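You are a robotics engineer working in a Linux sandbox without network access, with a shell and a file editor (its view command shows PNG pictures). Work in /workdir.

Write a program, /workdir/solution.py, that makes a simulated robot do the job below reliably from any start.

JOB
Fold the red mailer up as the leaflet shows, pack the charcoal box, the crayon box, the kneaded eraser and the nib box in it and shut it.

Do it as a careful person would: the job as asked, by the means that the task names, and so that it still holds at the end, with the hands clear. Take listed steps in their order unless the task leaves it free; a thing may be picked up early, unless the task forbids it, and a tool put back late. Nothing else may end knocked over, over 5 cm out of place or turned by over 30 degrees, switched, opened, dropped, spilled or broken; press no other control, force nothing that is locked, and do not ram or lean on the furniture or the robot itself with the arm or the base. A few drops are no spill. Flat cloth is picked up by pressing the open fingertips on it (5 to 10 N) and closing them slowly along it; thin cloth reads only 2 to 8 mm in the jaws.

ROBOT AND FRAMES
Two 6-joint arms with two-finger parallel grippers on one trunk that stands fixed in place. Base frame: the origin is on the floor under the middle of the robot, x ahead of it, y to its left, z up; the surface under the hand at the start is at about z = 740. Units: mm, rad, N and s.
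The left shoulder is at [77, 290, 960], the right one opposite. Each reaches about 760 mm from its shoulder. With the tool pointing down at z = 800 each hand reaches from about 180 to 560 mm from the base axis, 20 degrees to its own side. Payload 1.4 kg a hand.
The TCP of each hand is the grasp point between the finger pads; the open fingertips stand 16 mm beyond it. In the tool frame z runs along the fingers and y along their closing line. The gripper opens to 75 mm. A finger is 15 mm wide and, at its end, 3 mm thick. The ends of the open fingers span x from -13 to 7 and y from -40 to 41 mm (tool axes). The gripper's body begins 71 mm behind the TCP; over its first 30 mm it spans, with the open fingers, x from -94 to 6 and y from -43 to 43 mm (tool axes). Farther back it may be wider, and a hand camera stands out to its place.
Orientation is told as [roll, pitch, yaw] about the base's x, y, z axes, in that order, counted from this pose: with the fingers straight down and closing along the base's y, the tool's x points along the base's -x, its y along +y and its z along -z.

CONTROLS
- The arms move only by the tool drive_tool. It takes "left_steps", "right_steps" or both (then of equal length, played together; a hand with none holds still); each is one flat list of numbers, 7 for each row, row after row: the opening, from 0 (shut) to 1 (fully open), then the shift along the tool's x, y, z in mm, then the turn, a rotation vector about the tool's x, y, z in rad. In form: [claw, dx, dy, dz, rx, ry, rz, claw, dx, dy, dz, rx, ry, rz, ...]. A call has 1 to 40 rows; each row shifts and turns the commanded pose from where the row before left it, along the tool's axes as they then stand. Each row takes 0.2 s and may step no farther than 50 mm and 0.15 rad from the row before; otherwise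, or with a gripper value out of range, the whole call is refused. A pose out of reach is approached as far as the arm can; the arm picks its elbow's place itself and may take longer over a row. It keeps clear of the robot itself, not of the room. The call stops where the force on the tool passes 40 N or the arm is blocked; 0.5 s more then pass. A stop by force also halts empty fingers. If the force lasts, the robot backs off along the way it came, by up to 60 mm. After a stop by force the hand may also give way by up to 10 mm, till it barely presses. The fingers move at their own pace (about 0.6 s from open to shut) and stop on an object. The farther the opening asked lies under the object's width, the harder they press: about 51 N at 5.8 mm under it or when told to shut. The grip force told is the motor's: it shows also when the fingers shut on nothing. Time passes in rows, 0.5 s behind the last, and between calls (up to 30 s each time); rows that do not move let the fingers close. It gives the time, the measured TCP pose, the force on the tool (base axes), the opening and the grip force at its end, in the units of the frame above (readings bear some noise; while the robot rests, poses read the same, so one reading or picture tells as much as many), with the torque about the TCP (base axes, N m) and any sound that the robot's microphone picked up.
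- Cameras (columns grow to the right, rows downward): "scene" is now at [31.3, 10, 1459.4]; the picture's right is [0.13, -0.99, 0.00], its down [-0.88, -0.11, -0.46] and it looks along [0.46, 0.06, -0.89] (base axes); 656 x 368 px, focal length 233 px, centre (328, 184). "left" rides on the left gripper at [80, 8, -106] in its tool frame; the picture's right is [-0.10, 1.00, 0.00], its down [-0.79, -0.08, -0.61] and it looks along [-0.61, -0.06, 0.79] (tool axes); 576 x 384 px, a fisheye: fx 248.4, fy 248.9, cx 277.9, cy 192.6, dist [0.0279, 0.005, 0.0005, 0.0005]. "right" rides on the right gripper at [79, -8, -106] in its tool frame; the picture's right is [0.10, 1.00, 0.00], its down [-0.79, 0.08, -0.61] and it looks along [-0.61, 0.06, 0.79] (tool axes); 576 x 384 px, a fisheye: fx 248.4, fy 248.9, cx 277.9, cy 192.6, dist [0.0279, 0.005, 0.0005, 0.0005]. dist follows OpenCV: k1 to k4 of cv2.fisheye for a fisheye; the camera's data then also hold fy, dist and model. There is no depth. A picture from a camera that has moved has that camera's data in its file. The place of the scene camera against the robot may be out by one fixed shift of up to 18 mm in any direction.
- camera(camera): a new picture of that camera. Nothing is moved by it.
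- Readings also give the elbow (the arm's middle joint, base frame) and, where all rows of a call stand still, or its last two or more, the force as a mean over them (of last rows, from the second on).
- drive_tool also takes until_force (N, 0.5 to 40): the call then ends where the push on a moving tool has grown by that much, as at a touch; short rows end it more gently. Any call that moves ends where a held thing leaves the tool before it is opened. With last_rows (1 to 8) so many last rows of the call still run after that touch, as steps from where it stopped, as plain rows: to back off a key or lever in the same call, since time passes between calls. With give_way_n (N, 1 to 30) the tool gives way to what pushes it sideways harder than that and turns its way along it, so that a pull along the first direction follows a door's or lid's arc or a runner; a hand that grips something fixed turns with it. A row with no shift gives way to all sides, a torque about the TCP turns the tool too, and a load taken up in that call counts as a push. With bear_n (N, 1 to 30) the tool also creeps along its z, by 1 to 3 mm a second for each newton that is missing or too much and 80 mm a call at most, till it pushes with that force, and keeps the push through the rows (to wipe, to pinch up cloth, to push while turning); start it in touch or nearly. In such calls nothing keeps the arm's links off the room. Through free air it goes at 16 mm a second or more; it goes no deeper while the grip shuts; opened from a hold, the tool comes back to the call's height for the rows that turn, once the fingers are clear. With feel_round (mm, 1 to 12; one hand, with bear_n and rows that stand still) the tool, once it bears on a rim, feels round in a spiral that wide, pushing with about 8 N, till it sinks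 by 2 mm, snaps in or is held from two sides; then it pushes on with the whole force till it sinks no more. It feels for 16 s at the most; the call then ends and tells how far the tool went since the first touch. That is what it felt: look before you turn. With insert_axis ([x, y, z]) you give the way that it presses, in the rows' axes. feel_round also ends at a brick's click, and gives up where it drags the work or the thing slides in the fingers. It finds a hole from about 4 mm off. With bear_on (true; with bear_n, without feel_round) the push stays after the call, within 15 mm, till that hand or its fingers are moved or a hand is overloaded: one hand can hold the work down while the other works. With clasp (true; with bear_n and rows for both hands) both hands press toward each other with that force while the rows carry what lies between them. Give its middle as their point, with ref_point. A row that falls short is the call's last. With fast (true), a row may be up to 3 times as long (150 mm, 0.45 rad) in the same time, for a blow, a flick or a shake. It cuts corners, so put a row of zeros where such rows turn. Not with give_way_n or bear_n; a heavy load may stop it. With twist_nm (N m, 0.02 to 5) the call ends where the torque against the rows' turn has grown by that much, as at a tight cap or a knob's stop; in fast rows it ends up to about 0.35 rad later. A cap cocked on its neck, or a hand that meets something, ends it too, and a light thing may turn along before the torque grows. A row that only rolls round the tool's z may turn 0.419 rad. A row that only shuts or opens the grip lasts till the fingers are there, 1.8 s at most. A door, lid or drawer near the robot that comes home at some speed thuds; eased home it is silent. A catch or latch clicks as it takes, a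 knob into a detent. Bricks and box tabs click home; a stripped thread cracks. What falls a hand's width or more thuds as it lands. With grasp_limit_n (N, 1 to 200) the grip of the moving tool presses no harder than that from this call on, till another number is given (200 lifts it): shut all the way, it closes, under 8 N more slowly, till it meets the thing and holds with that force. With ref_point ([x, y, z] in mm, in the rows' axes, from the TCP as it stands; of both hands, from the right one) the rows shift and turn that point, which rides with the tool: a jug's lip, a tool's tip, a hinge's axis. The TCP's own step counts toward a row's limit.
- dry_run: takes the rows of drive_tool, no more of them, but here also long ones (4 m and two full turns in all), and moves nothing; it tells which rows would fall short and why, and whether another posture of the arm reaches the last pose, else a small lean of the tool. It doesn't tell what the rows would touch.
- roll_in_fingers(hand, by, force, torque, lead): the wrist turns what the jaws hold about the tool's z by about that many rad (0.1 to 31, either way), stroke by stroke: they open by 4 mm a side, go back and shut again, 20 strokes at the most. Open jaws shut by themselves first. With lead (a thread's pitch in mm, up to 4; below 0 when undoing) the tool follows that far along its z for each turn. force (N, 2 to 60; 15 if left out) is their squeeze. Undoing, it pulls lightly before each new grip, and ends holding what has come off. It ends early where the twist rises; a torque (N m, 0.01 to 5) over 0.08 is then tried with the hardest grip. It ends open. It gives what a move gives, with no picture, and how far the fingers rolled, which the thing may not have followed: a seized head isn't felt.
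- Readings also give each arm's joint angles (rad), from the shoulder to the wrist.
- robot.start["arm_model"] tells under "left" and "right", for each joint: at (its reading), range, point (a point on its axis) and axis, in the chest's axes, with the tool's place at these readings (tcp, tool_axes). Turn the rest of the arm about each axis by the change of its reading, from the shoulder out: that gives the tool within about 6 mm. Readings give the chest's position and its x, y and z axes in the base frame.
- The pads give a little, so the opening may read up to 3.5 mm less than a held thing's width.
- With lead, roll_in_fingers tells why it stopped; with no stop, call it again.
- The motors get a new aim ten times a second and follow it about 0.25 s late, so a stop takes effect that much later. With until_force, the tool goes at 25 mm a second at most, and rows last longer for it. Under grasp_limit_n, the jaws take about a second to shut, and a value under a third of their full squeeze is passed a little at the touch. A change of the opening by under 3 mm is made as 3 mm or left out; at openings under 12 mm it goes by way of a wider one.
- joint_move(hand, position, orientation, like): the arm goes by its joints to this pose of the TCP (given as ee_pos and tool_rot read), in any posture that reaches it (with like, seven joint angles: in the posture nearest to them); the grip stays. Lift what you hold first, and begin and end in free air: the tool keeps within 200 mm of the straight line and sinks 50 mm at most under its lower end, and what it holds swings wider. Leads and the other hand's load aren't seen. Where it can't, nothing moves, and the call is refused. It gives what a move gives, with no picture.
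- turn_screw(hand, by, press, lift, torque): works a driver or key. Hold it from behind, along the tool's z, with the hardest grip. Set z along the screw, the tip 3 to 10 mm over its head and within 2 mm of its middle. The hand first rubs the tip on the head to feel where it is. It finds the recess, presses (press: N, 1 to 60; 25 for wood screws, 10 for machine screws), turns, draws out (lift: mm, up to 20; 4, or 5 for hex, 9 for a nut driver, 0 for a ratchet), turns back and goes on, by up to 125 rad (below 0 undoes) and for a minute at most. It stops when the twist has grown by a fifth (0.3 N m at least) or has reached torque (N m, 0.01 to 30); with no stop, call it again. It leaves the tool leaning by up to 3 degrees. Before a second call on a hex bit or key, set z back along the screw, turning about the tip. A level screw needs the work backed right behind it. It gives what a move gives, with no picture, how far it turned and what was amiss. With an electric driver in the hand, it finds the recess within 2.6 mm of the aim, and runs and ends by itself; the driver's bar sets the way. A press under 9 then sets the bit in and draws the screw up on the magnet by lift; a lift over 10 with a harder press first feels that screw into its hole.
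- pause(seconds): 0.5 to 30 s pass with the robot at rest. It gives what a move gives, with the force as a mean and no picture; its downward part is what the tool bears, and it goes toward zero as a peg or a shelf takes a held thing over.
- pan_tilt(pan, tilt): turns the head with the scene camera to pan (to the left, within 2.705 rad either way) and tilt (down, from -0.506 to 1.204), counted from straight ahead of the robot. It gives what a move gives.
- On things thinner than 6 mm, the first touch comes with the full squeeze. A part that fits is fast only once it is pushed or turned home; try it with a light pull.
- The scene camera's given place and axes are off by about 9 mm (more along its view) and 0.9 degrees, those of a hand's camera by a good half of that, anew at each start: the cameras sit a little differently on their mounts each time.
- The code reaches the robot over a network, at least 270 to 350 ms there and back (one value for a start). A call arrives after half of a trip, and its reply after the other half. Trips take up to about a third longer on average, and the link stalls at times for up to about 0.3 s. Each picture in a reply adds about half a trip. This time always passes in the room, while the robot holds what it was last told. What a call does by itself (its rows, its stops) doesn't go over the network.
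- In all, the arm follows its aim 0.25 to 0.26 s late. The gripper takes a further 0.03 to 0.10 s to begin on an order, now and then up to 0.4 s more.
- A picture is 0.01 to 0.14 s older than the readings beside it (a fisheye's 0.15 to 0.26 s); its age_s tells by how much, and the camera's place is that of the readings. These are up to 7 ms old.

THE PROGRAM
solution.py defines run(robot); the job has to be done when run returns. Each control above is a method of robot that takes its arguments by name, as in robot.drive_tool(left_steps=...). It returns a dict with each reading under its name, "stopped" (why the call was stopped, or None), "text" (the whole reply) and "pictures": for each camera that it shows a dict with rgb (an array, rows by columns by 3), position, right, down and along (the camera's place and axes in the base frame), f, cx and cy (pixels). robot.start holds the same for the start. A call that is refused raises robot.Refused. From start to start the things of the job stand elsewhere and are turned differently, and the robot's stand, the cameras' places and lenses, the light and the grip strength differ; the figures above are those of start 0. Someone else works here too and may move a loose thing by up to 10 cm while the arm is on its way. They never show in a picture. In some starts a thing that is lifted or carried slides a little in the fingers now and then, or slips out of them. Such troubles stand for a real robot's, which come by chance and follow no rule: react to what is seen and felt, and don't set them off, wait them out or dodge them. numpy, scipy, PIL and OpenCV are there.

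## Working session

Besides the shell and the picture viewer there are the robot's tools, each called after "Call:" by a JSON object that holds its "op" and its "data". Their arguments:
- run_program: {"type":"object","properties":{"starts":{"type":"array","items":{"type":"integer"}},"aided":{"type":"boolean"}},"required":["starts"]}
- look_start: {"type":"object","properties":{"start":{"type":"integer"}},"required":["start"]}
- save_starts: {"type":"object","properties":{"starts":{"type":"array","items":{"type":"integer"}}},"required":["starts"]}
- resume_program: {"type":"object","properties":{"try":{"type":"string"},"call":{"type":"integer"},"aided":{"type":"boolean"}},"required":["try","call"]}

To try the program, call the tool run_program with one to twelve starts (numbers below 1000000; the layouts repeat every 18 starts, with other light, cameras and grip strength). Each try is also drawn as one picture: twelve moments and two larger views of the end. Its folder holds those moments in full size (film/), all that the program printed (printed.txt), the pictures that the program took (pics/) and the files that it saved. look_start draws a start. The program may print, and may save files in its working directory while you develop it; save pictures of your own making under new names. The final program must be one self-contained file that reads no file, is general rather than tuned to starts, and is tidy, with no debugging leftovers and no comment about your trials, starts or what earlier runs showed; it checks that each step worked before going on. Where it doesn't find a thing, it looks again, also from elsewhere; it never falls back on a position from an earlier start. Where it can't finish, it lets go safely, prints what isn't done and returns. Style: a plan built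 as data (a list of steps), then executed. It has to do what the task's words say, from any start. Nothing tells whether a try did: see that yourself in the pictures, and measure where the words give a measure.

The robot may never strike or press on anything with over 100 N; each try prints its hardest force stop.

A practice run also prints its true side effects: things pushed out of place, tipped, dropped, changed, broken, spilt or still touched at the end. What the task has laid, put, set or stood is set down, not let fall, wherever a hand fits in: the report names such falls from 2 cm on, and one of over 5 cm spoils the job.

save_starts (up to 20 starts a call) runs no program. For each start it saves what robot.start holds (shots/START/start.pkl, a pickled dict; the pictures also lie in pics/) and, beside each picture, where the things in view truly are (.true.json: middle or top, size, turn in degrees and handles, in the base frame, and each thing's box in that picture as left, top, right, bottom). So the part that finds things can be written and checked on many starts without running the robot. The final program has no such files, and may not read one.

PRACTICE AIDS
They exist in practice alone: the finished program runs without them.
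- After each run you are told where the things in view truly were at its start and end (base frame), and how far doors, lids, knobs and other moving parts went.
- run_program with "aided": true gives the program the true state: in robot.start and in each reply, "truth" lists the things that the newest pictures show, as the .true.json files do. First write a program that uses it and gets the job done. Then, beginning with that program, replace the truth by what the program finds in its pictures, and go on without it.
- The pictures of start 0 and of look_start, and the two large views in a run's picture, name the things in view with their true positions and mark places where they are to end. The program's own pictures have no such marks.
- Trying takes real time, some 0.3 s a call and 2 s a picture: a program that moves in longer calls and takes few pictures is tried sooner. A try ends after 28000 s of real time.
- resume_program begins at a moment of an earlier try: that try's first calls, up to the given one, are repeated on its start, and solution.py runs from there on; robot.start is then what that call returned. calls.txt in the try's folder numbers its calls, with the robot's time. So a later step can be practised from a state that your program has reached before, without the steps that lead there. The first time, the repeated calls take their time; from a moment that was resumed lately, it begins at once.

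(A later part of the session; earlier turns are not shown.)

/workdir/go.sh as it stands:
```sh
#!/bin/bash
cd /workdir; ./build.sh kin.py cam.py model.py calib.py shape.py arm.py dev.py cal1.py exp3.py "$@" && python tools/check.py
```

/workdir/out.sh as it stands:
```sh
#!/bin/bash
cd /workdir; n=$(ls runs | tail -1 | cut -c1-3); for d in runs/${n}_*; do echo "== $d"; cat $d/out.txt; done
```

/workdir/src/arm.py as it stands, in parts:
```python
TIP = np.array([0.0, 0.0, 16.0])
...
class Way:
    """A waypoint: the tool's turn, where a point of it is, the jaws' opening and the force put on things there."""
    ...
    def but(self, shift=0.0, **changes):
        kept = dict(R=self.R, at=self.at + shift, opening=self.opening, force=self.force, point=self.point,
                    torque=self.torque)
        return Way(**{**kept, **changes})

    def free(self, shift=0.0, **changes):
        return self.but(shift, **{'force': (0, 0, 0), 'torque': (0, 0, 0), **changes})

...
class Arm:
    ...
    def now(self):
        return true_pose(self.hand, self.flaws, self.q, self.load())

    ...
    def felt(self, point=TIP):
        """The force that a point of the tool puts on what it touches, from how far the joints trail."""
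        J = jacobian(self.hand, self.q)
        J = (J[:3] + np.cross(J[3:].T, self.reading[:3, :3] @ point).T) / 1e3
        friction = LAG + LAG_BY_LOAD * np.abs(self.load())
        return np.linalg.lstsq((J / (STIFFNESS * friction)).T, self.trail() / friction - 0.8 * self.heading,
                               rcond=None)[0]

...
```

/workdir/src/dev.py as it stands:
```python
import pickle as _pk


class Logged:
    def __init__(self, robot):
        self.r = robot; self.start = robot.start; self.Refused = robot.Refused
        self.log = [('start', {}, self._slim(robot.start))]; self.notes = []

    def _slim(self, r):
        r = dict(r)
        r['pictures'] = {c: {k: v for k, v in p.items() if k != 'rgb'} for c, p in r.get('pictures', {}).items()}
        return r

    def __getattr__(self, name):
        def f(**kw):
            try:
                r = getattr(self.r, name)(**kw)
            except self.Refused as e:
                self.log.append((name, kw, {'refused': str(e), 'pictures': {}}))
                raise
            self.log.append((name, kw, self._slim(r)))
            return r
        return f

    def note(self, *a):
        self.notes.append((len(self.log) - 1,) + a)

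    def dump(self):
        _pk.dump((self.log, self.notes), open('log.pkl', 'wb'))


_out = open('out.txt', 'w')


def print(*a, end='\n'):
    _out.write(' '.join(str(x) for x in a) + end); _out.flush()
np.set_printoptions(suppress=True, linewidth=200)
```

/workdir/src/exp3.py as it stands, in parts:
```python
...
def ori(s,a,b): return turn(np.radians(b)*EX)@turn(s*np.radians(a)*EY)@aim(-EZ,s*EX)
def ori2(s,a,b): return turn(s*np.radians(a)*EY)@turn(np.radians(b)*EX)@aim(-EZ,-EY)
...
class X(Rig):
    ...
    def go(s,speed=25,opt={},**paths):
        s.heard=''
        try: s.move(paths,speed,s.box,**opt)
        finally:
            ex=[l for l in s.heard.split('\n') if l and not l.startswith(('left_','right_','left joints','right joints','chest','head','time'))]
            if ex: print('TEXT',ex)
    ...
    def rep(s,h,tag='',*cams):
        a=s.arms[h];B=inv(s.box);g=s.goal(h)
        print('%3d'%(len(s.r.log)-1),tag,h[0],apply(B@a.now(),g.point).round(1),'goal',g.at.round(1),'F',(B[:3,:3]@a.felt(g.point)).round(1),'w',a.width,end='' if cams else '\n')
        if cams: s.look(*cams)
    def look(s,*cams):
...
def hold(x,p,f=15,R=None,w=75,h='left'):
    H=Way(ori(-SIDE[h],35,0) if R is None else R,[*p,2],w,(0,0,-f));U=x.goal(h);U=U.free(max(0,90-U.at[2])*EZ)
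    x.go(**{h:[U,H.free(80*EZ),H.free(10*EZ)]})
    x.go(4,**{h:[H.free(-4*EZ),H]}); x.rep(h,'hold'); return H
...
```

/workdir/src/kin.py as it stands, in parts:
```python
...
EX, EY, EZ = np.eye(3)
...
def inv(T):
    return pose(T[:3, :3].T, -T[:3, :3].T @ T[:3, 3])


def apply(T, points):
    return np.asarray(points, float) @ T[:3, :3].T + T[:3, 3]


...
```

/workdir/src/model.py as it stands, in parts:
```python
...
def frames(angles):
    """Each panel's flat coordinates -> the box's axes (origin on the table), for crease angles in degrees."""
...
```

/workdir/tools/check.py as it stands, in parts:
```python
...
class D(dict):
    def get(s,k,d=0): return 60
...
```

```bash
cd /workdir; ./out.sh; python tools/mont.py last 4 0.6; ls runs/021_start1 runs/021_start1/film; cat tools/mock.py tools/view.py
```

```text
== runs/021_start1
rear [  46.  -113.4    1.7] 0.1  3 down r [ 47.4 -45.9   4.7] goal [ 42.  -45.6   2.5] F [ -1.2   1.7 -23.7] w 67.3  | box [ 0.  0. -0.] 0 {}
rear [  44.5 -103.8    3. ] 15.3  5 shut r [ 44.9 -47.8   5.4] goal [ 42.  -45.6   2.5] F [ -1.1   1.8 -23.8] w 55.1  | box [-0. -2. -0.] 0 {}
rear [  44.3 -102.8   12.3] 13.9  7 -7 r [ 44.7 -47.3   4.7] goal [ 42.  -45.6   2.5] F [ -0.8  -0.2 -22.1] w 55.1  | box [-0. -2. -0.] 0 {'front': 11.2}
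rear [  44.7 -102.9   19.2] 11.2  9 -15 r [ 45.2 -49.1   4.2] goal [ 42.  -45.6   2.5] F [ -0.5  -0.7 -21.8] w 54.8  | box [-0. -2. -0.] 0 {'front': 19.5}
rear [ 44.1 -99.9  27.6] 15.6 11 -25 r [ 44.5 -52.5   3.6] goal [ 42.  -45.6   2.5] F [ -0.   -0.3 -20.4] w 49.2  | box [-0. -2. -0.] 0 {'front': 29.0}
rear [ 43.5 -94.8  35.8] 14.5 13 -36 r [ 43.9 -52.8   3.7] goal [ 42.  -45.6   2.5] F [  0.3  -0.2 -19.5] w 48.8  | box [-0. -2. -0.] 0 {'front': 39.3}
rear [  42.3 -115.5   61.5] 0.1 15 off r [ 42.3 -45.6  61.2] goal [ 42.  -45.6  62.5] F [ 0.1  0.1 -0.1] w 69.9  | box [-0. -2. -0.] 0 {'front': 13.7}
 19 hold l [-54.6  66.8   6.7] goal [-55.  65.   2.] F [  0.8   0.3 -19.7] w 75.1
 21 60 r [ 21.7 -92.2  25.7] goal [ 22.  -74.8  34.6] F [0.7 5.2 1.8] w 0.0  | box [ 1.  3. -0.] 0 {'front': 35.4}
 23 90 r [ 35.2 -71.1  26.1] goal [ 22.  -53.1  41.6] F [-0.3  5.3  2. ] w 0.0  | box [ 4. 21.  9.] 0 {}
 25 120 r [ 46.  -58.   13.6] goal [ 22.  -32.8  37. ] F [-1.4  6.2 -0.6] w 0.0  | box [ 2. 36. 17.] 0 {'front': 19.8}
 27 150 r [ 48.5 -55.8   1.4] goal [ 22.  -17.6  22.8] F [ -3.5   9.7 -14. ] w 0.0  | box [ 0. 39. 19.] 0 {'front': 6.1}
 29 165 r [ 48.1 -54.7   3.2] goal [ 22.  -13.3  13.3] F [ -6.8  13.4 -29.4] w 0.0  | box [ 0. 39. 19.] 0 {}
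TEXT ['stops so far: 1, the hardest at 42 N', 'stopped in row 3 (right hand): the force on the tool passed its limit at 42 N (the readings are from after the stop); the commanded pose is now the measured one']
12
runs/021_start1:
calls.txt
film
film.png
log.pkl
out.txt
pics
printed.txt
solution.py

runs/021_start1/film:
00_0s.png
01_7s.png
02_12s.png
03_12s.png
04_20s.png
05_28s.png
06_36s.png
07_42s.png
08_48s.png
09_48s.png
10_53s.png
11_57s.png
from common import *
from scipy.spatial import ConvexHull
from scipy.optimize import nnls
NAMES=['f-0','f-1','f-2','f-3','f-4','f+0','f+1','f+2','f+3','f+4','body','block','cyl','stick','cam','m5','m4','l4','fore','upper']
def cdist(A,B,cut=40):
    g=np.maximum(np.maximum(A.min(0)-B.max(0),B.min(0)-A.max(0)),0)
    if np.linalg.norm(g)>cut: return np.linalg.norm(g)
    c=A.mean(0);M=np.zeros((5,len(A)+len(B)));M[:3]=np.vstack([A-c,c-B]).T;M[3,:len(A)]=1e4;M[4,len(A):]=1e4
    return nnls(M,np.array([0,0,0,1e4,1e4]),maxiter=2000)[1]
def closest(PA,PB,cut=40):
    best=(cut,-1,-1)
    la=np.array([p.min(0) for p in PA]);ha=np.array([p.max(0) for p in PA]);lb=np.array([p.min(0) for p in PB]);hb=np.array([p.max(0) for p in PB])
    g=np.linalg.norm(np.maximum(np.maximum(la[:,None]-hb[None],lb[None]-ha[:,None]),0),axis=2)
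    for k in np.argsort(g.ravel()):
        i,j=divmod(k,len(PB))
        if g[i,j]>=best[0]: break
        d=cdist(PA[i],PB[j],1e9)
        if d<best[0]: best=(d,i,j)
    return best
STAND=np.array([(x,y,z) for x in(-150,150) for y in(-450,450) for z in(850,895)],float)
class Mock:
    Refused=RuntimeError
    def __init__(s,g,start):
        s.g=g;s.start=pickle.load(open(f'/workdir/shots/{start}/start.pkl','rb'));s.x=None;s.n=0;s.log=[0]
from mock import *
def slabs(g,B,angles):
    F=g['frames'](angles)
    return {n:g['apply'](B@F[n],np.vstack([p[3]+[0,0,1.5],p[3]-[0,0,1.5]])) for n,p in g['PANELS'].items()}
def render(parts,az,el,centre,scale=1.2,size=(480,400),label=''):
    """parts: list of (points,bgr). z-buffer, orthographic; az = where the viewer stands (deg, base frame)"""
    a,e=np.radians([az,el]);d=-np.array([np.cos(a)*np.cos(e),np.sin(a)*np.cos(e),np.sin(e)])
    r=np.array([-np.sin(a),np.cos(a),0]);dn=np.cross(d,r);M=np.array([r,dn,d])
    im=np.full((size[1],size[0],3),235,np.uint8);zb=np.full(im.shape[:2],1e9,np.float32);idb=np.zeros(im.shape[:2],np.int32)
    for k,(P,c) in enumerate(parts):
        Q=(P-centre)@M.T*scale+[size[0]/2,size[1]/2,0];h=ConvexHull(Q)
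        for s,eq in zip(h.simplices,h.equations):
            if eq[2]>-1e-3: continue
            t=Q[s];x0,y0=np.clip(np.floor(t[:,:2].min(0)),0,size).astype(int);x1,y1=np.clip(np.ceil(t[:,:2].max(0))+1,0,size).astype(int)
            if x1<=x0 or y1<=y0: continue
            m=np.zeros((y1-y0,x1-x0),np.uint8);cv2.fillConvexPoly(m,((t[:,:2]-[x0,y0])*16).astype(np.int32),1,shift=4)
            z=np.clip(-(eq[0]*np.arange(x0,x1)[None]+eq[1]*np.arange(y0,y1)[:,None]+eq[3])/eq[2],t[:,2].min(),t[:,2].max())
            m=(m>0)&(z<zb[y0:y1,x0:x1]);zb[y0:y1,x0:x1][m]=z[m];idb[y0:y1,x0:x1][m]=k+1
            im[y0:y1,x0:x1][m]=np.array(c)*(0.55+0.45*abs(eq[:3]@[.3,.5,.81]))
    ed=(idb!=np.roll(idb,1,0))|(idb!=np.roll(idb,1,1));im[ed]=im[ed]*0.6
    cv2.putText(im,label,(4,16),0,.5,(0,0,0));return im
def scene(g,B,angles,hands):
    parts=[(p,(70,70,230)) for p in slabs(g,B,angles).values()]
    for h,(T,w) in hands.items(): parts+=[(p,(230,160,90) if h=='left' else (110,200,110)) for p in g['arm_parts'](h,T,w)[:-1]]
    return parts
def views(g,B,angles,hands,label='',which=((180,8),(270,3),(180,89)),**k):
    p=scene(g,B,angles,hands);return [render(p,az,el,B[:3,3]+[0,0,90],label=label,**k) for az,el in which]
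```

View /workdir/start0/pics/000_scene.png

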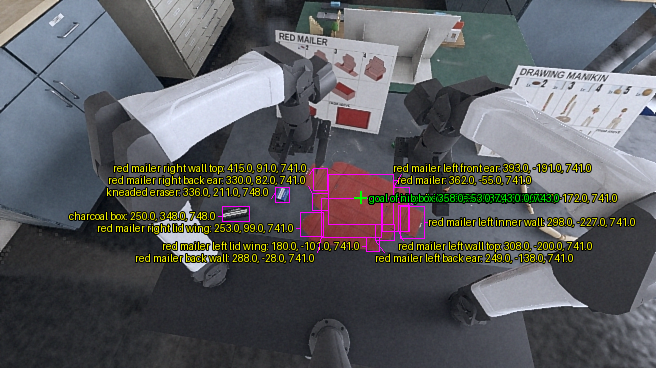

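View /workdir/pics/t.png

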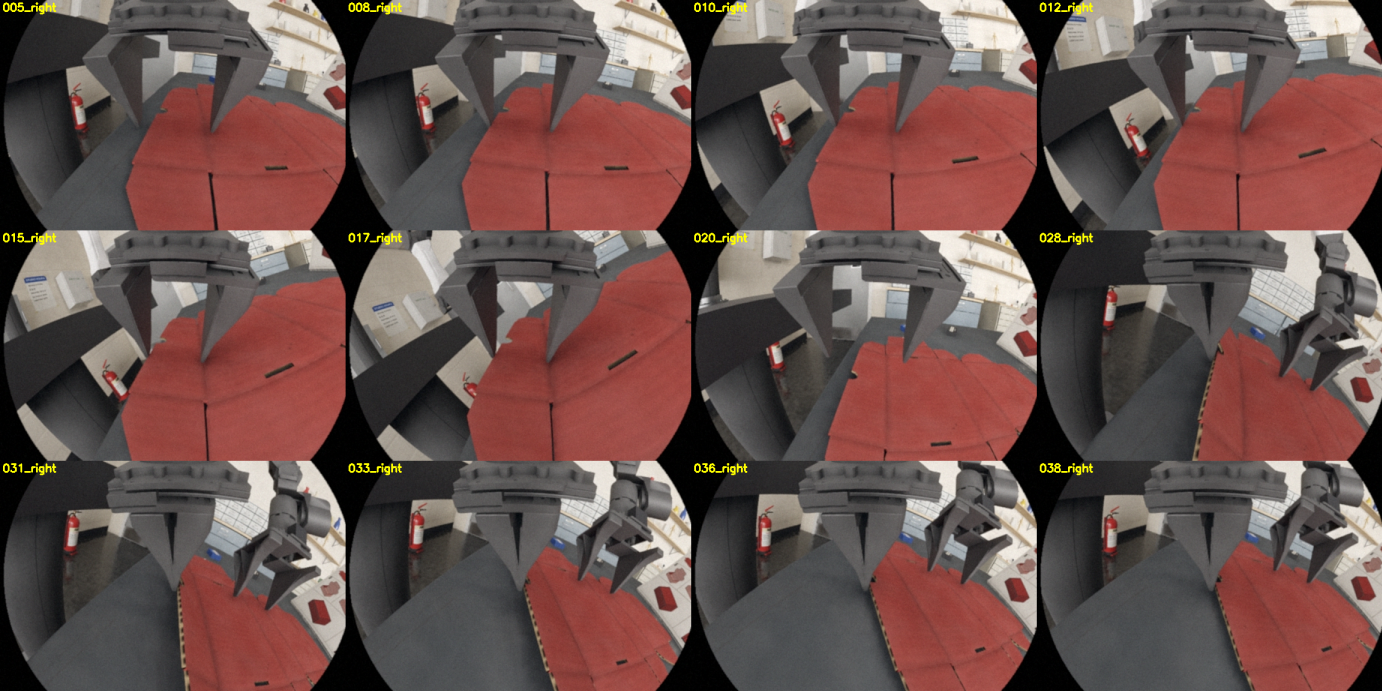

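View /workdir/runs/021_start1/film.png

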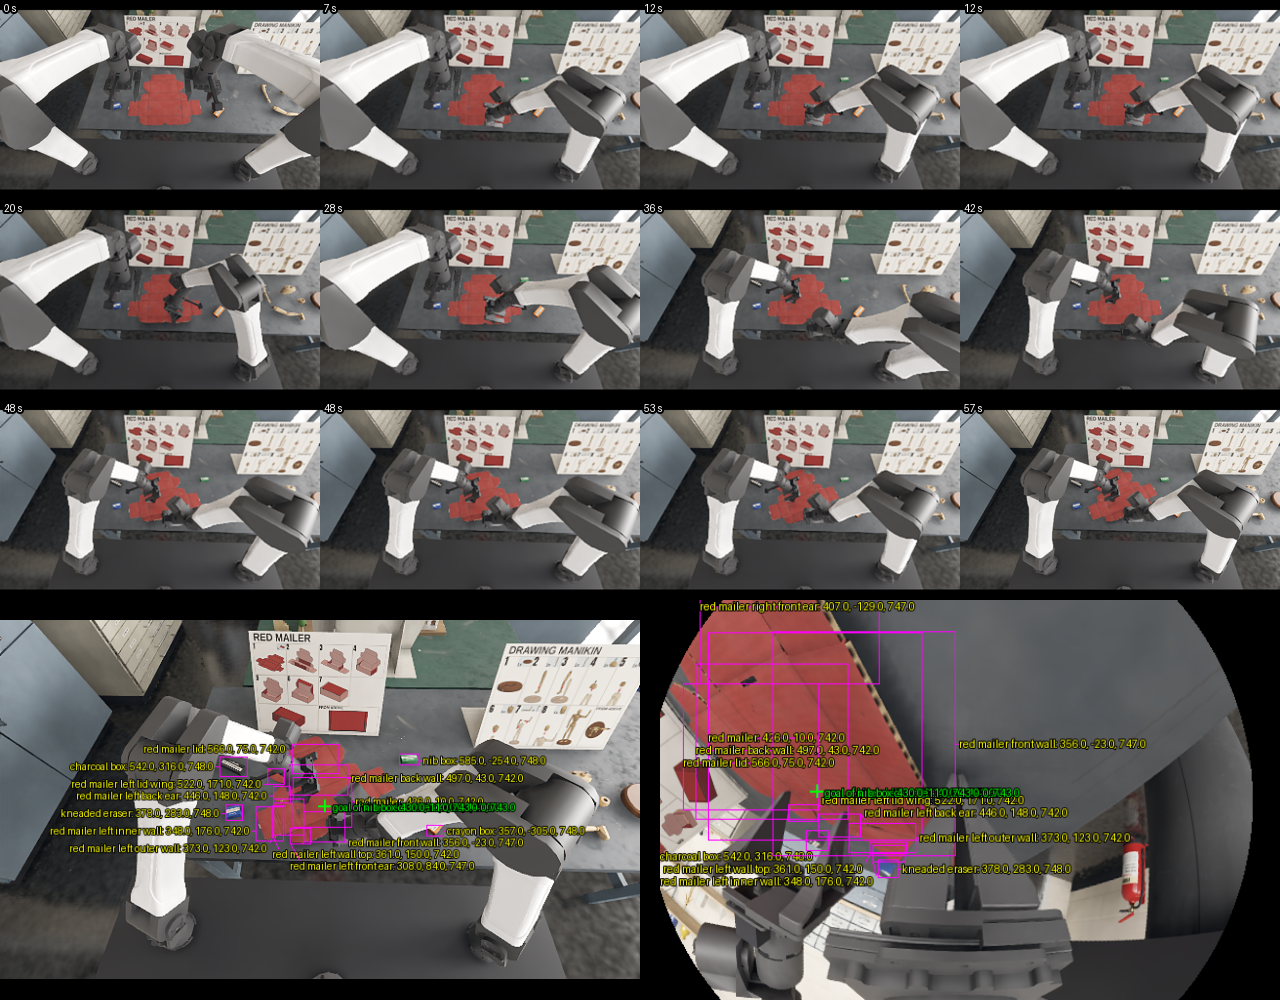

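```bash
cd /workdir; for r in 016_start1 017_start1 018_start1; do echo == $r; cut -c1-230 runs/$r/out.txt | head -40; done; sed -n '/^def run(robot)/,$p' runs/017_start1/solution.py
```

```text
== 016_start1
== 017_start1
== 018_start1
  3 hold l [-63.3  -3.2   3.7] goal [-60.  -0.   2.] F [  1.2   0.2 -26.3] w 74.7
  5 card r [110.2  -0.9   4.6] goal [110.    0.    2.5] F [-0.1 -0.2 -7.1] w 0.0
  6 1 r [112.7   0.5   4.5] goal [132.    0.    2.5] F [ 3.1  0.8 -4.9] w 0.0
  7 2 r [132.6   5.5   3.9] goal [154.   -0.    2.5] F [ 3.3  0.2 -5.5] w 0.0
  8 3 r [150.2   8.    4.1] goal [176.   -0.    2.5] F [ 4.1 -0.  -5.5] w 0.0
 11 card tilt r [113.1  -2.6   4.3] goal [110.    0.    2.5] F [-0.9  0.1 -7.1] w 0.0
 12 1 r [124.9  -0.1   4.6] goal [132.    0.    2.5] F [ 2.1 -0.  -4.8] w 0.0
 13 2 r [145.5   1.    4.6] goal [154.   -0.    2.5] F [ 2.5 -0.3 -4.9] w 0.0
 14 3 r [167.    1.2   3.9] goal [176.   -0.    2.5] F [ 2.9 -0.3 -4.3] w 0.0
 17 table r [191.5  87.    0.5] goal [190.  90.   0.] F [-0.2  0.  -6.2] w 0.0
 18 1 r [192.   87.5   0.3] goal [212.  90.   0.] F [ 3.   0.4 -4.3] w 0.0
 19 2 r [202.2  89.5   0.3] goal [234.  90.   0.] F [ 4.9  0.4 -5.4] w 0.0
 20 3 r [218.4  92.1   0.8] goal [256.  90.   0.] F [ 5.9  0.1 -4.9] w 0.0
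 23 drag l [-62.4  -1.7   6.2] goal [-60.  -0.   2.] F [  1.7   0.5 -12.5] w 74.7  | box [ 0.  0. -0.] 0 {}
 25 1 l [-63.   -1.5   8.7] goal [-60.  20.   2.] F [  3.    2.5 -16.6] w 74.4  | box [ 0.  0. -0.] 0 {}
 27 2 l [-63.5  -0.7  11.5] goal [-60.  40.   2.] F [  3.5   4.2 -19.3] w 74.0  | box [ 0.  0. -0.] 0 {}
 29 3 l [-63.5   0.2  14.6] goal [-60.  60.   2.] F [  3.4   5.5 -21. ] w 73.6  | box [ 0.  0. -0.] 0 {}
 31 1 l [-62.8  -0.9   8.9] goal [-60.  20.   2.] F [  2.8   2.5 -16. ] w 74.4  | box [ 0.  1. -0.] 0 {}
 33 -1 l [-61.9   0.7   9.2] goal [-60. -20.   2.] F [  3.1  -0.6 -14.4] w 74.7  | box [ 0.  1. -0.] 0 {}
 35 -2 l [-61.7  -3.7  12.1] goal [-60. -40.   2.] F [  2.8  -2.5 -12.5] w 74.4  | box [ 1. -1. -0.] 0 {}
 37 1 l [-66.6  -4.1   6.1] goal [-60.  -0.   2.] F [  3.8   1.4 -16.1] w 74.4  | box [ 1. -2. -0.] 0 {}
 39 2 l [-62.   -1.9   6.4] goal [-60.  -0.   2.] F [  2.5   1.2 -13.7] w 74.7  | box [ 1. -1. -0.] 0 {}
def run(robot):
    robot=Logged(robot)
    try: main(X(robot))
    finally: robot.dump()
def main(x):
    x.go(right=[Way(ori2(1,0,0),[220,0,120],0)])
    H=hold(x,(-60,0),24)
    for name,p,R in (('card',[110,0,2.5],ori2(1,0,-10)),('card tilt',[110,0,2.5],ori2(1,30,0)),('table',[190,90,0],ori2(1,0,0))):
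        W=Way(R,p,0,(0,0,-6))
        x.go(right=[W.free(60*EZ),W.free(8*EZ)]);x.go(3,right=[W]);x.rep('right',name)
        for k in (1,2,3): x.go(3,right=[W.but(k*22*EX)]);x.rep('right',k)
        x.go(right=[x.arms['right'].here(0).carried(inv(x.box)),W.free(40*EX+60*EZ)])
    x.go(right=[Way(ori2(1,0,0),[220,0,120],0)])
    H=H.but(force=(0,0,-10));x.go(3,left=[H]);x.rep('left','drag','left')
    for k in (1,2,3): x.go(3,left=[H.but(k*20*EY)]);x.rep('left',k,'left')
    for k in (1,-1,-2): x.go(3,left=[H.but(k*20*EY)]);x.rep('left',k,'left')
    for k in (1,2): x.go(3,left=[H.but(R=turn(k*.15*EZ)@H.R)]);x.rep('left',k,'left')
```

```bash
cd /workdir; for r in 019_start1 020_start1; do echo == $r; cut -c1-200 runs/$r/out.txt | head -20; done; sed -n '/^def run(robot)/,$p' runs/019_start1/solution.py | head -40; cut -c1-200 runs/015_start1/printed.txt | head -30
```

```text
== 019_start1
  3 hold l [ 7.7 47.7  4. ] goal [10. 50.  2.] F [  0.6   0.2 -25.5] w 74.7
TEXT ['left hand out of reach, approached as far as the arm can: row 7 (row 7: the arm would meet the other arm; short by 9.0 mm and 0.035 rad)']
== 020_start1
rear [  50.7 -118.7   -0.5] 0.1  3 down r [ 50.7 -50.9   1.8] goal [ 42.  -45.6   2.5] F [ -1.    1.4 -31.2] w 67.7  | box [ 0.  0. -0.] 0 {}
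rear [  49.4 -104.9   -0.4] 11.4  5 shut r [ 49.4 -50.3   1.5] goal [ 42.  -45.6   2.5] F [ -0.9   1.3 -30.1] w 52.2  | box [-0. -1. -0.] 0 {}
rear [  48.  -104.7    8.8] 10.4  7 -7 r [ 48.1 -50.6   1.5] goal [ 42.  -45.6   2.5] F [ -0.3  -0.8 -27.6] w 52.2  | box [-0. -1. -0.] 0 {'front': 9.9}
rear [  45.5 -101.1   17.6] 14.1  9 -15 r [ 45.6 -49.    2.9] goal [ 42.  -45.6   2.5] F [ -0.2  -0.7 -27.6] w 51.4  | box [-0. -1. -0.] 0 {'front': 18.5}
rear [ 44.4 -98.1  28.4] 10.9 11 -25 r [ 44.5 -49.4   4.9] goal [ 42.  -45.6   2.5] F [ -0.1  -0.9 -27.9] w 51.1  | box [-0. -1. -0.] 0 {'front': 28.7}
TEXT ['stops so far: 1, the hardest at 40 N', 'stopped in row 4 (right hand): the force on the tool passed its limit at 40 N (the readings are from after the stop); the commanded pose is now the measu
def run(robot):
    robot=Logged(robot)
    try: main(X(robot))
    finally: robot.dump()
def tau(an,k): return k*min(an,an-.57*(an-8.5))
def front(x,tops=(60,90,120,150,165,178),f=15):
    u=-EY;hinge=np.array([22,-51.6,1.5]);L=52.1
    v=lambda an:u*np.cos(np.radians(an))+EZ*np.sin(np.radians(an))
    H=hold(x,(10,50),24)
    R=ori(1,20,9);w=40;pt=TIP+6*EX+w/2*EY*np.sign(R[:,1]@u)
    P=lambda p,F=(0,0,0):Way(R,p,w,F,pt)
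    x.go(right=[P(hinge+u*(L+8)+60*EZ),P(hinge+u*(L+8)+8*EZ)]);x.go(3,right=[P(hinge+u*(L+8)-1.5*EZ,(0,0,-1))])
    x.go(3,right=[P(hinge+u*L-1.5*EZ,-u*4-1.5*EZ),P(hinge+u*L-1.5*EZ,-u*f-1.5*EZ)],left=[H,H.but(force=H.force+.6*f*u)]);x.rep('right','at','right')
    for an in (8,16,26,38):
        x.go(2,right=[P(hinge+L*v(an)-v(an+90),-f*v(an*.7)+1.0*v(an+90))]); x.rep('right',an,'right')
        if x.ang.get('front',0)<4: break
    x.go(3,right=[P(hinge+L*v(40)),P(hinge+(L+12)*v(35))],left=[H]); x.rep('right','off','right')
    if x.ang.get('front',0)>8:
      x.box=x.true;H=hold(x,(-45,60),18)
      R=ori(1,30,25);w=0;pt=TIP+6*EX-2.5*EY*np.sign(R[:,1]@u)
      x.go(6,right=[P(hinge+(L+12)*v(4))])
      W=lambda an,k:P(hinge+L*v(an)-1.5*v(an+90)-12*v(max(an,70)),tau(an,k)/42*v(an+90))
      lo=20
      for top in tops:
        x.go(5,right=[W(an,4) for an in [*range(lo,top,10),top]]); x.rep('right',top,'right');lo=top
      x.go(5,right=[W(top,9)]); x.rep('right',top,'right')
      x.go(8,right=[W(an,0) for an in range(top,50,-15)]); x.rep('right','back','right')
    x.go(right=[P(hinge+u*(L+8)+60*EZ+60*EX)])
def main(x):
    x.go(right=[Way(ori2(1,0,0),[220,-60,100],0)])
    front(x)
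    x.look('scene')
    x.go(right=[Way(ori2(1,0,0),[220,-60,100],0)])
    H=x.goal('left').but(force=(0,0,-10));x.go(3,left=[H]);x.rep('left','drag','left')
    for k in (3,4,5,6,7): x.go(3,left=[H.but(3*EY,force=(0,k,-10))]);x.rep('left',k,'left')
```

```bash
cd /workdir; cat > src/m1.py <<'E'
def lift1(x,f=14):
    hinge=np.array([22,-51.6,1.5])
    a=x.arms['right'];sg=np.sign(ori(1,30,0)[1,1]);tipA=lambda w:TIP+6*EX+sg*w/2*EY
    A=hinge+[20,8,1]
    Q=lambda b,w,F=0,dz=0,m=0:Way(ori(1,30,b),A+dz*EZ,w,-F*EZ,tipA(max(w,57)),m*EX)
    x.go(right=[Q(3,72,0,70),Q(3,72,0,10)]);x.go(3,right=[Q(3,72,0,-4),Q(3,72,22,m=200)])
    def rep2(t): print('rear',apply(inv(x.box)@a.now(),tipA(-a.width)).round(1),x.r.log[-1][2]['right_grasp_force'],end='');x.rep('right',t,'right')
    x.go(3,opt=dict(grasp_limit_n=f),right=[Q(3,40,22,m=200)]*4);rep2('shut')
    for b in (-15,-36):
        x.go(3,right=[Q(b,40,22,m=-160)]);rep2(b)
    x.go(4,right=[Q(-36,70,15),Q(-36,70,2),Q(-36,70,0,10),Q(0,70,0,60)]);rep2('off')
def front(x,X0=40):
    u=-EY;hinge=np.array([X0,-51.6,1.5]);L=52.1
    v=lambda an:u*np.cos(np.radians(an))+EZ*np.sin(np.radians(an))
    a=x.arms['right']
    lift1(x,12)
    x.go(right=[Way(ori(1,40,25),hinge+u*(L+12)+50*EZ+20*EX,0)])
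    if x.ang.get('front',0)<8: return
    x.box=x.true;H=hold(x,(-25,0),20,ori2(-1,40,0),0)
    pt=TIP+6*EX-2.5*EY*np.sign(ori(1,40,25)[:,1]@u)
    R=lambda an:ori(1,40,np.interp(an,[20,90,150],[25,-10,0]))
    x.go(6,right=[Way(R(20),hinge+(L+12)*v(4),0,point=pt)])
    W=lambda an,f,r=0:Way(R(an),hinge+L*v(an)-1.5*v(an+90)-12*v(max(an,90-np.interp(an,[20,90,150],[25,-10,0]))),0,f*v(an+90)-r*v(an),pt)
    f=2
    for an in (20,30,40,50,60,70,80,90,100,110,120,130,140,150,160,170,176):
        if an==120: x.go(left=[H.free(),H.free([-60,40,60])])
        x.go(4,right=[W(an,f,.3*f)]); x.rep('right','%d f%.1f'%(an,f),'right')
        f=np.clip(x.box[:3,:3].T@a.felt(pt)@v(an+90),0,18)+.3
    x.go(4,right=[W(an,20)]); x.rep('right','hard','right')
    for an in (160,140,120,100,80,60):
        f=np.clip(x.box[:3,:3].T@a.felt(pt)@v(an+110)-2,0,12)
        x.go(4,right=[W(an,f)]); x.rep('right','%d f%.1f'%(an,f),'right')
    x.go(right=[W(60,0).but([40,-20,60])]);x.look('right')
def main(x):
    x.go(right=[Way(ori2(1,0,0),[220,-60,100],0)])
    H=hold(x,(0,20),7,ori2(-1,10,0),0)
    for k in (2,3,4,5): x.go(3,left=[H.but(3*EY,force=(0,k,-7))]);x.rep('left',k,'left')
    x.go(left=[H.free(10*EY),H.free([-150,0,100])]);x.box=x.true
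    front(x)
    x.look('scene')
E
./go.sh m1.py
```

```text
18 ['right'] arms 99 upper upper stand 17 cyl low 27 f+2 room 0.23
ok 44
```

Call:
{"op": "run_program", "data": {"starts": [1], "aided": true}}

```text
start 1: the program ran to its end; ended at 105 s after 78 calls; force stops 0; side effects: none; picture: runs/022_start1/film.png
truly, at the start (base frame, mm): red mailer middle [377.0, 3.0, 741.0], turned -87.0 degrees; charcoal box middle [542.0, 316.0, 748.0], turned -117.0 degrees; red mailer inside top [381.0, 3.0, 743.0], turned -87.0 degrees; crayon box middle [357.0, -305.0, 748.0], turned -44.0 degrees; kneaded eraser middle [378.0, 283.0, 748.0], turned 107.0 degrees; nib box middle [585.0, -254.0, 748.0], turned 97.0 degrees; red mailer right front ear middle [306.0, -118.0, 741.0], turned to -0.0 degrees (shut 90.0, open 0.0); red mailer left front ear middle [295.0, 117.0, 741.0], turned to -0.0 degrees (shut 90.0, open 0.0); red mailer left wall top middle [370.0, 158.0, 741.0], turned to -0.0 degrees (shut 90.0, open 0.0); red mailer left inner wall middle [368.0, 187.0, 741.0], turned to 0.0 degrees (shut 90.0, open 0.0); red mailer left outer wall middle [371.0, 128.0, 741.0], turned to -0.0 degrees (shut 90.0, open 0.0); red mailer right outer wall middle [383.0, -122.0, 741.0], turned to -0.0 degrees (shut 90.0, open 0.0); red mailer right wall top middle [384.0, -152.0, 741.0], turned to -0.0 degrees (shut 90.0, open 0.0); red mailer right inner wall middle [386.0, -180.0, 741.0], turned to 0.0 degrees (shut 90.0, open 0.0); red mailer front wall middle [299.0, -1.0, 741.0], turned to 0.0 degrees (shut 90.0, open 0.0); red mailer left back ear middle [448.0, 124.0, 741.0], turned to 0.0 degrees (shut 90.0, open 0.0)
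truly, at the end (base frame, mm): red mailer middle [400.0, 1.0, 742.0], turned -84.0 degrees; charcoal box middle [542.0, 316.0, 748.0], turned -117.0 degrees; red mailer inside top [404.0, 1.0, 743.0], turned -84.0 degrees; crayon box middle [357.0, -305.0, 748.0], turned -44.0 degrees; kneaded eraser middle [378.0, 283.0, 748.0], turned 107.0 degrees; nib box middle [585.0, -254.0, 748.0], turned 97.0 degrees; red mailer left outer wall middle [386.0, 125.0, 742.0], turned to 0.1 degrees (shut 90.0, open 0.0); red mailer left back ear middle [463.0, 126.0, 742.0], turned to 0.1 degrees (shut 90.0, open 0.0); red mailer left wall top middle [382.0, 154.0, 742.0], turned to 0.0 degrees (shut 90.0, open 0.0); red mailer left inner wall middle [379.0, 183.0, 742.0], turned to 0.0 degrees (shut 90.0, open 0.0); red mailer right front ear middle [338.0, -124.0, 749.0], turned to 0.0 degrees (shut 90.0, open 0.0); red mailer left front ear middle [312.0, 108.0, 749.0], turned to 0.0 degrees (shut 90.0, open 0.0); red mailer back wall middle [478.0, 9.0, 742.0], turned to -0.0 degrees (shut 90.0, open 0.0); red mailer front wall middle [324.0, -8.0, 749.0], turned to 16.4 degrees (shut 90.0, open 0.0); red mailer left lid wing middle [542.0, 124.0, 742.0], turned to 0.0 degrees (shut 90.0, open 0.0); red mailer right outer wall middle [414.0, -124.0, 742.0], turned to 0.1 degrees (shut 90.0, open 0.0)
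truly, parts that move: red mailer right front ear turns from 90 (shut) to 0 (open) degrees: -0 at the start, -0 to -0 on the way, 0 at the end; red mailer left front ear turns from 90 (shut) to 0 (open) degrees: -0 at the start, -0 to -0 on the way, 0 at the end; red mailer left wall top turns from 90 (shut) to 0 (open) degrees: -0 at the start, -0 to -0 on the way, 0 at the end; red mailer left inner wall turns from 90 (shut) to 0 (open) degrees: 0 at the start, 0 to 0 on the way, 0 at the end; red mailer left outer wall turns from 90 (shut) to 0 (open) degrees: -0 at the start, -0 to 0.2 on the way, 0.1 at the end; red mailer right outer wall turns from 90 (shut) to 0 (open) degrees: -0 at the start, -0 to 0.1 on the way, 0.1 at the end; red mailer right wall top turns from 90 (shut) to 0 (open) degrees: -0 at the start, -0 to -0 on the way, 0 at the end; red mailer right inner wall turns from 90 (shut) to 0 (open) degrees: 0 at the start, 0 to 0 on the way, -0 at the end
```

```bash
cd /workdir; ./out.sh
```

```text
== runs/022_start1
  3 hold l [-0.6 19.3  3. ] goal [ 0. 20.  2.] F [-0.1 -0.1 -6.6] w 0.0
  4 2 l [-1.2 19.   3. ] goal [ 0. 23.  2.] F [ 0.   2.5 -6.9] w 0.0  | box [ 0.  0. -0.] 0 {}
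  6 3 l [-1.7 22.   3.2] goal [ 0. 23.  2.] F [ 0.4  3.2 -7.3] w 0.0  | box [-1.  3. -0.] 0 {}
  8 4 l [-3.8 30.7  3.1] goal [ 0. 23.  2.] F [ 1.   3.3 -7.9] w 0.0  | box [-1.  6. -0.] 0 {}
 10 5 l [-4.1 33.5  2.8] goal [ 0. 23.  2.] F [ 1.1  4.  -7.8] w 0.0  | box [-0. 10. -0.] 0 {}
rear [  45.5 -102.5    0.7] 12.9 15 shut r [ 46.  -46.5   2.7] goal [ 42.  -43.6   2.5] F [ -0.9   1.4 -24.5] w 55.1  | box [ 0.  0. -0.] 0 {}
rear [ 44.1 -99.5  20.8] 9.8 17 -15 r [ 44.7 -45.8   6.1] goal [ 42.  -43.6   2.5] F [ -0.4  -1.  -23.8] w 54.4  | box [ 0.  0. -0.] 0 {'front': 19.0}
rear [ 43.3 -92.   36.2] 8.9 19 -36 r [ 44.  -49.9   3.7] goal [ 42.  -43.6   2.5] F [  0.2  -0.5 -21.8] w 49.2  | box [ 0.  0. -0.] 0 {'front': 39.1}
rear [  42.4 -114.    61.7] 0.0 21 off r [ 42.2 -43.9  61.7] goal [ 42.  -43.6  62.5] F [ 0.4 -0.1  0.5] w 70.3  | box [ 0.  1. -0.] 0 {'front': 13.7}
 25 hold l [-23.7   0.4   3.5] goal [-25.   0.   2.] F [ -0.2  -0.1 -20.2] w 0.0
 27 20 f2.0 r [  37.2 -102.8    6.4] goal [ 40. -96.   7.] F [-1.2  4.  -3.5] w 0.0  | box [ 1. -0. -0.] 0 {'front': 11.6}
 29 30 f0.3 r [  37.5 -101.5   11.9] goal [ 40.  -93.4  15. ] F [1.9 0.1 2.9] w 0.0  | box [ 1. -0. -0.] 0 {'front': 18.3}
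 31 40 f2.9 r [ 36.9 -99.1  20.7] goal [ 40.  -89.4  22.2] F [0.8 4.  1.2] w 0.0  | box [ 1.  1. -0.] 0 {'front': 28.8}
 33 50 f3.8 r [ 36.9 -95.2  27.6] goal [ 40.  -84.2  28.6] F [1.3 4.9 1.8] w 0.0  | box [ 1.  1. -0.] 0 {'front': 36.7}
 35 60 f5.2 r [ 34.5 -58.3  43.5] goal [ 40.  -77.9  33.9] F [-0.5  3.7 -1. ] w 0.0  | box [-1.  8.  3.] 0 {'front': 16.4}
 37 70 f3.0 r [ 36.4 -42.9  46.8] goal [ 40.  -70.8  37.9] F [ 0.2 -0.2  0.2] w 0.0  | box [-1.  8.  3.] 0 {}
 39 80 f0.3 r [ 40.3 -60.9  40.6] goal [ 40.  -63.2  40.6] F [ 0.4 -0.3  0.7] w 0.0  | box [-1.  8.  3.] 0 {}
 41 90 f0.3 r [ 40.3 -53.8  40.3] goal [ 40.  -55.2  41.8] F [ 0.6 -0.2  0.9] w 0.0  | box [-1.  8.  3.] 0 {}
 43 100 f0.3 r [ 40.6 -44.7  40.3] goal [ 40.  -46.1  41.3] F [0.3 0.  0.3] w 0.0  | box [-1.  8.  3.] 0 {}
 45 110 f0.3 r [ 41.5 -38.5  37.6] goal [ 40.  -39.3  39.7] F [0.  0.1 0.2] w 0.0  | box [-1.  8.  3.] 0 {}
 48 120 f0.4 r [ 40.8 -31.5  35.1] goal [ 40.  -32.8  37. ] F [ 0.2 -0.  -0.2] w 0.0  | box [-1.  8.  3.] 0 {}
 50 130 f0.4 r [ 42.5 -27.4  30.4] goal [ 40.  -27.   33.2] F [-0.  0. -0.] w 0.0  | box [-1.  8.  3.] 0 {}
 52 140 f0.4 r [ 42.6 -23.3  25.9] goal [ 40.  -21.8  28.4] F [ 0.  -0.  -0.3] w 0.0  | box [-1.  8.  3.] 0 {}
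 54 150 f0.6 r [ 43.1 -17.9  19.5] goal [ 40.  -17.6  22.8] F [-0.3  0.  -0.3] w 0.0  | box [-1.  8.  3.] 0 {}
 56 160 f0.6 r [ 43.3 -17.   13.1] goal [ 40.  -14.4  16.6] F [-0.1  0.1  0.3] w 0.0  | box [-1.  8.  3.] 0 {}
 58 170 f0.3 r [ 42.2 -13.5   7.4] goal [ 40.  -12.4   9.9] F [ 0.1 -0.1  0.9] w 0.0  | box [-1.  8.  3.] 0 {}
 60 176 f0.3 r [ 42.1 -13.3   3.5] goal [ 40.  -11.7   5.8] F [ 0.1 -0.1  0.8] w 0.0  | box [-1.  8.  3.] 0 {}
 62 hard r [41.8 -9.7  5.2] goal [ 40.  -11.7   5.8] F [ -0.1   1.2 -20. ] w 0.0  | box [-1.  8.  3.] 0 {}
 64 160 f12.0 r [45.7 -9.3  3.8] goal [ 40.  -14.4  16.6] F [ 2.2  1.6 -5.3] w 0.0  | box [ 3. 11.  3.] 0 {}
 66 140 f3.6 r [46.8 -7.1 24.2] goal [ 40.  -21.8  28.4] F [ 0.6 -0.3  1.3] w 0.0  | box [ 4. 12.  3.] 0 {}
 68 120 f0.0 r [ 39.  -30.4  37.4] goal [ 40.  -32.8  37. ] F [ 0.4 -0.5  0.8] w 0.0  | box [ 4. 12.  3.] 0 {}
 70 100 f0.0 r [ 39.7 -46.2  40.9] goal [ 40.  -46.1  41.3] F [ 0.5 -0.2  1.2] w 0.0  | box [ 4. 12.  3.] 0 {}
 72 80 f0.0 r [ 40.1 -64.3  39.7] goal [ 40.  -63.2  40.6] F [0.1 0.1 0.3] w 0.0  | box [ 4. 12.  3.] 0 {}
 74 60 f0.0 r [ 40.5 -79.3  32.7] goal [ 40.  -77.9  33.9] F [ 0.6 -0.2  1.4] w 0.0  | box [ 4. 12.  3.] 0 {}
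  | box [ 4. 12.  3.] 0 {}
  | box [ 4. 12.  3.] 0 {}
```

```bash
cd /workdir; cat >> src/exp3.py <<'E'
def tau(length,an): return 0.053*length*min(an,0.43*an+4.85)
def pad(R,d,w,back=0,x=0):
    """tool point at the tip of the finger that lies toward d"""
    return TIP+x*EX+(w/2+back)*EY*np.sign(R[:,1]@d)
E
cat > src/m2.py <<'E'
def side(x,s,h,b=30,Y=-8):
    t=' R' if s>0 else ' L';u=s*EX;a=x.arms[h]
    A=np.array([s*146,Y,2.5]);R0=ori2(s,0,b)
    Q=lambda an,w,F=0,dz=0,m=0:Way(ori2(s,an,b),A+dz*EZ,w,-F*EZ,pad(R0,-u,max(w,62),0,6),s*m*EY)
    G=lambda sp,*p,**o:x.go(sp,o,**{h:list(p)})
    G(25,Q(2,75,0,70),Q(2,75,0,10));G(3,Q(2,75,0,-4),Q(2,75,18,m=150))
    def rep2(t): print('rear',apply(inv(x.box)@a.now(),pad(R0,u,a.width,0,6)).round(1),x.r.log[-1][2][h+'_grasp_force'],end='');x.rep(h,t,h)
    G(3,*[Q(2,40,18,m=150)]*4,grasp_limit_n=9);rep2('shut')
    for an in (-15,-42): G(3,Q(an,40,18,m=-80));rep2(an)
    G(4,Q(an,75,12),Q(an,75,2),Q(an,75,0,10));G(25,Q(0,75,0,60));rep2('off')
    def W(al,be,r,w,an,k=1):
        F=frames({'outer'+t:al,'top'+t:be/2,'inner'+t:be/2});p=apply(F['inner'+t],[s*(158.2+r),Y,-1.5])
        c=[apply(F['top'+t],[s*154.7,Y,0]),np.array([s*98.2,Y,1.5])]
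        f=np.linalg.lstsq([np.cross(-s*EY,p-q) for q in c]+[6*F['inner'+t][:3,0],EY],[tau(97,be/2),tau(105,al),0,0],rcond=None)[0]
        return Way(ori2(s,an,b),p,w,k*f,pad(R0,-u,w,2.5,6))
    P=W(0,0,62,0,30,0).but(4*EZ)
    G(25,P.but(50*EZ),P.but(8*EZ),grasp_limit_n=200);G(4,P,P.but(-20*u+EZ));rep2('under')
    for k in ((12,20,35,0,28),(35,30,34,0,20),(60,45,33,0,5),(80,58,32,10,0),(88,72,31,35,0),(90,90,30,44,0),(90,110,31,42,0),(90,130,33,36,0),(90,150,33,26,0,.5)):
        G(5,W(*k));rep2(k)
    Z=Way(R0,[s*94.7,Y,20],0,point=TIP+6*EX)
    G(3,Z.but(opening=14),Z.but(opening=14),grasp_limit_n=25);rep2('14')
    G(3,Z,Z,Z,Z);rep2('shut')
    G(2,Z.but(force=(0,0,-10)));rep2('press')
    G(3,Z,Z.but(opening=40),Z.but(opening=40));rep2('open')
    G(25,Z.but(80*EZ,opening=40));rep2('up')
def main(x):
    x.go(right=[Way(ori2(1,0,0),[220,0,100],75)])
    H=hold(x,(-60,0),18,ori2(-1,40,0),0)
    side(x,1,'right')
    x.look('scene')
E
./go.sh m2.py
```

```text
ok 26
```

Call:
{"op": "run_program", "data": {"starts": [1], "aided": true}}

```text
start 1: the program ran to its end; ended at 69 s after 46 calls; force stops 0; side effects: kit box is still touched; picture: runs/023_start1/film.png
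truly, at the start (base frame, mm): red mailer middle [377.0, 3.0, 741.0], turned -87.0 degrees; charcoal box middle [542.0, 316.0, 748.0], turned -117.0 degrees; red mailer inside top [381.0, 3.0, 743.0], turned -87.0 degrees; crayon box middle [357.0, -305.0, 748.0], turned -44.0 degrees; kneaded eraser middle [378.0, 283.0, 748.0], turned 107.0 degrees; nib box middle [585.0, -254.0, 748.0], turned 97.0 degrees; red mailer right front ear middle [306.0, -118.0, 741.0], turned to -0.0 degrees (shut 90.0, open 0.0); red mailer left front ear middle [295.0, 117.0, 741.0], turned to -0.0 degrees (shut 90.0, open 0.0); red mailer left wall top middle [370.0, 158.0, 741.0], turned to -0.0 degrees (shut 90.0, open 0.0); red mailer left inner wall middle [368.0, 187.0, 741.0], turned to 0.0 degrees (shut 90.0, open 0.0); red mailer left outer wall middle [371.0, 128.0, 741.0], turned to -0.0 degrees (shut 90.0, open 0.0); red mailer right outer wall middle [383.0, -122.0, 741.0], turned to -0.0 degrees (shut 90.0, open 0.0); red mailer right wall top middle [384.0, -152.0, 741.0], turned to -0.0 degrees (shut 90.0, open 0.0); red mailer right inner wall middle [386.0, -180.0, 741.0], turned to 0.0 degrees (shut 90.0, open 0.0); red mailer front wall middle [299.0, -1.0, 741.0], turned to 0.0 degrees (shut 90.0, open 0.0); red mailer left back ear middle [448.0, 124.0, 741.0], turned to 0.0 degrees (shut 90.0, open 0.0)
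truly, at the end (base frame, mm): red mailer middle [377.0, 2.0, 741.0], turned -87.0 degrees; red mailer inside top [381.0, 2.0, 743.0], turned -87.0 degrees; crayon box middle [357.0, -305.0, 748.0], turned -44.0 degrees; kneaded eraser middle [378.0, 283.0, 748.0], turned 107.0 degrees; nib box middle [585.0, -254.0, 748.0], turned 97.0 degrees; red mailer left outer wall middle [371.0, 127.0, 741.0], turned to 0.0 degrees (shut 90.0, open 0.0); red mailer left wall top middle [370.0, 157.0, 742.0], turned to -0.0 degrees (shut 90.0, open 0.0); red mailer left front ear middle [295.0, 116.0, 742.0], turned to 0.0 degrees (shut 90.0, open 0.0); red mailer left back ear middle [448.0, 123.0, 742.0], turned to 0.0 degrees (shut 90.0, open 0.0); red mailer front wall middle [300.0, -2.0, 742.0], turned to 0.0 degrees (shut 90.0, open 0.0); red mailer back wall middle [455.0, 6.0, 741.0], turned to 0.0 degrees (shut 90.0, open 0.0); red mailer left inner wall middle [368.0, 186.0, 742.0], turned to -0.0 degrees (shut 90.0, open 0.0); red mailer right outer wall middle [383.0, -123.0, 741.0], turned to -0.0 degrees (shut 90.0, open 0.0); red mailer right wall top middle [385.0, -152.0, 742.0], turned to 0.6 degrees (shut 90.0, open 0.0); red mailer right front ear middle [306.0, -119.0, 742.0], turned to 0.0 degrees (shut 90.0, open 0.0); red mailer right inner wall middle [386.0, -181.0, 742.0], turned to 0.7 degrees (shut 90.0, open 0.0)
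truly, parts that move: red mailer right front ear turns from 90 (shut) to 0 (open) degrees: -0 at the start, -0 to -0 on the way, 0 at the end; red mailer left front ear turns from 90 (shut) to 0 (open) degrees: -0 at the start, -0 to -0 on the way, 0 at the end; red mailer left wall top turns from 90 (shut) to 0 (open) degrees: -0 at the start, -0 to -0 on the way, -0 at the end; red mailer left inner wall turns from 90 (shut) to 0 (open) degrees: 0 at the start, 0 to 0 on the way, -0 at the end; red mailer left outer wall turns from 90 (shut) to 0 (open) degrees: -0 at the start, -0 to -0 on the way, 0 at the end; red mailer right outer wall turns from 90 (shut) to 0 (open) degrees: -0 at the start, -0.1 to 0.3 on the way, -0 at the end; red mailer right wall top turns from 90 (shut) to 0 (open) degrees: -0 at the start, -0 to 1.4 on the way, 0.6 at the end; red mailer right inner wall turns from 90 (shut) to 0 (open) degrees: 0 at the start, 0 to 0.9 on the way, 0.7 at the end
```

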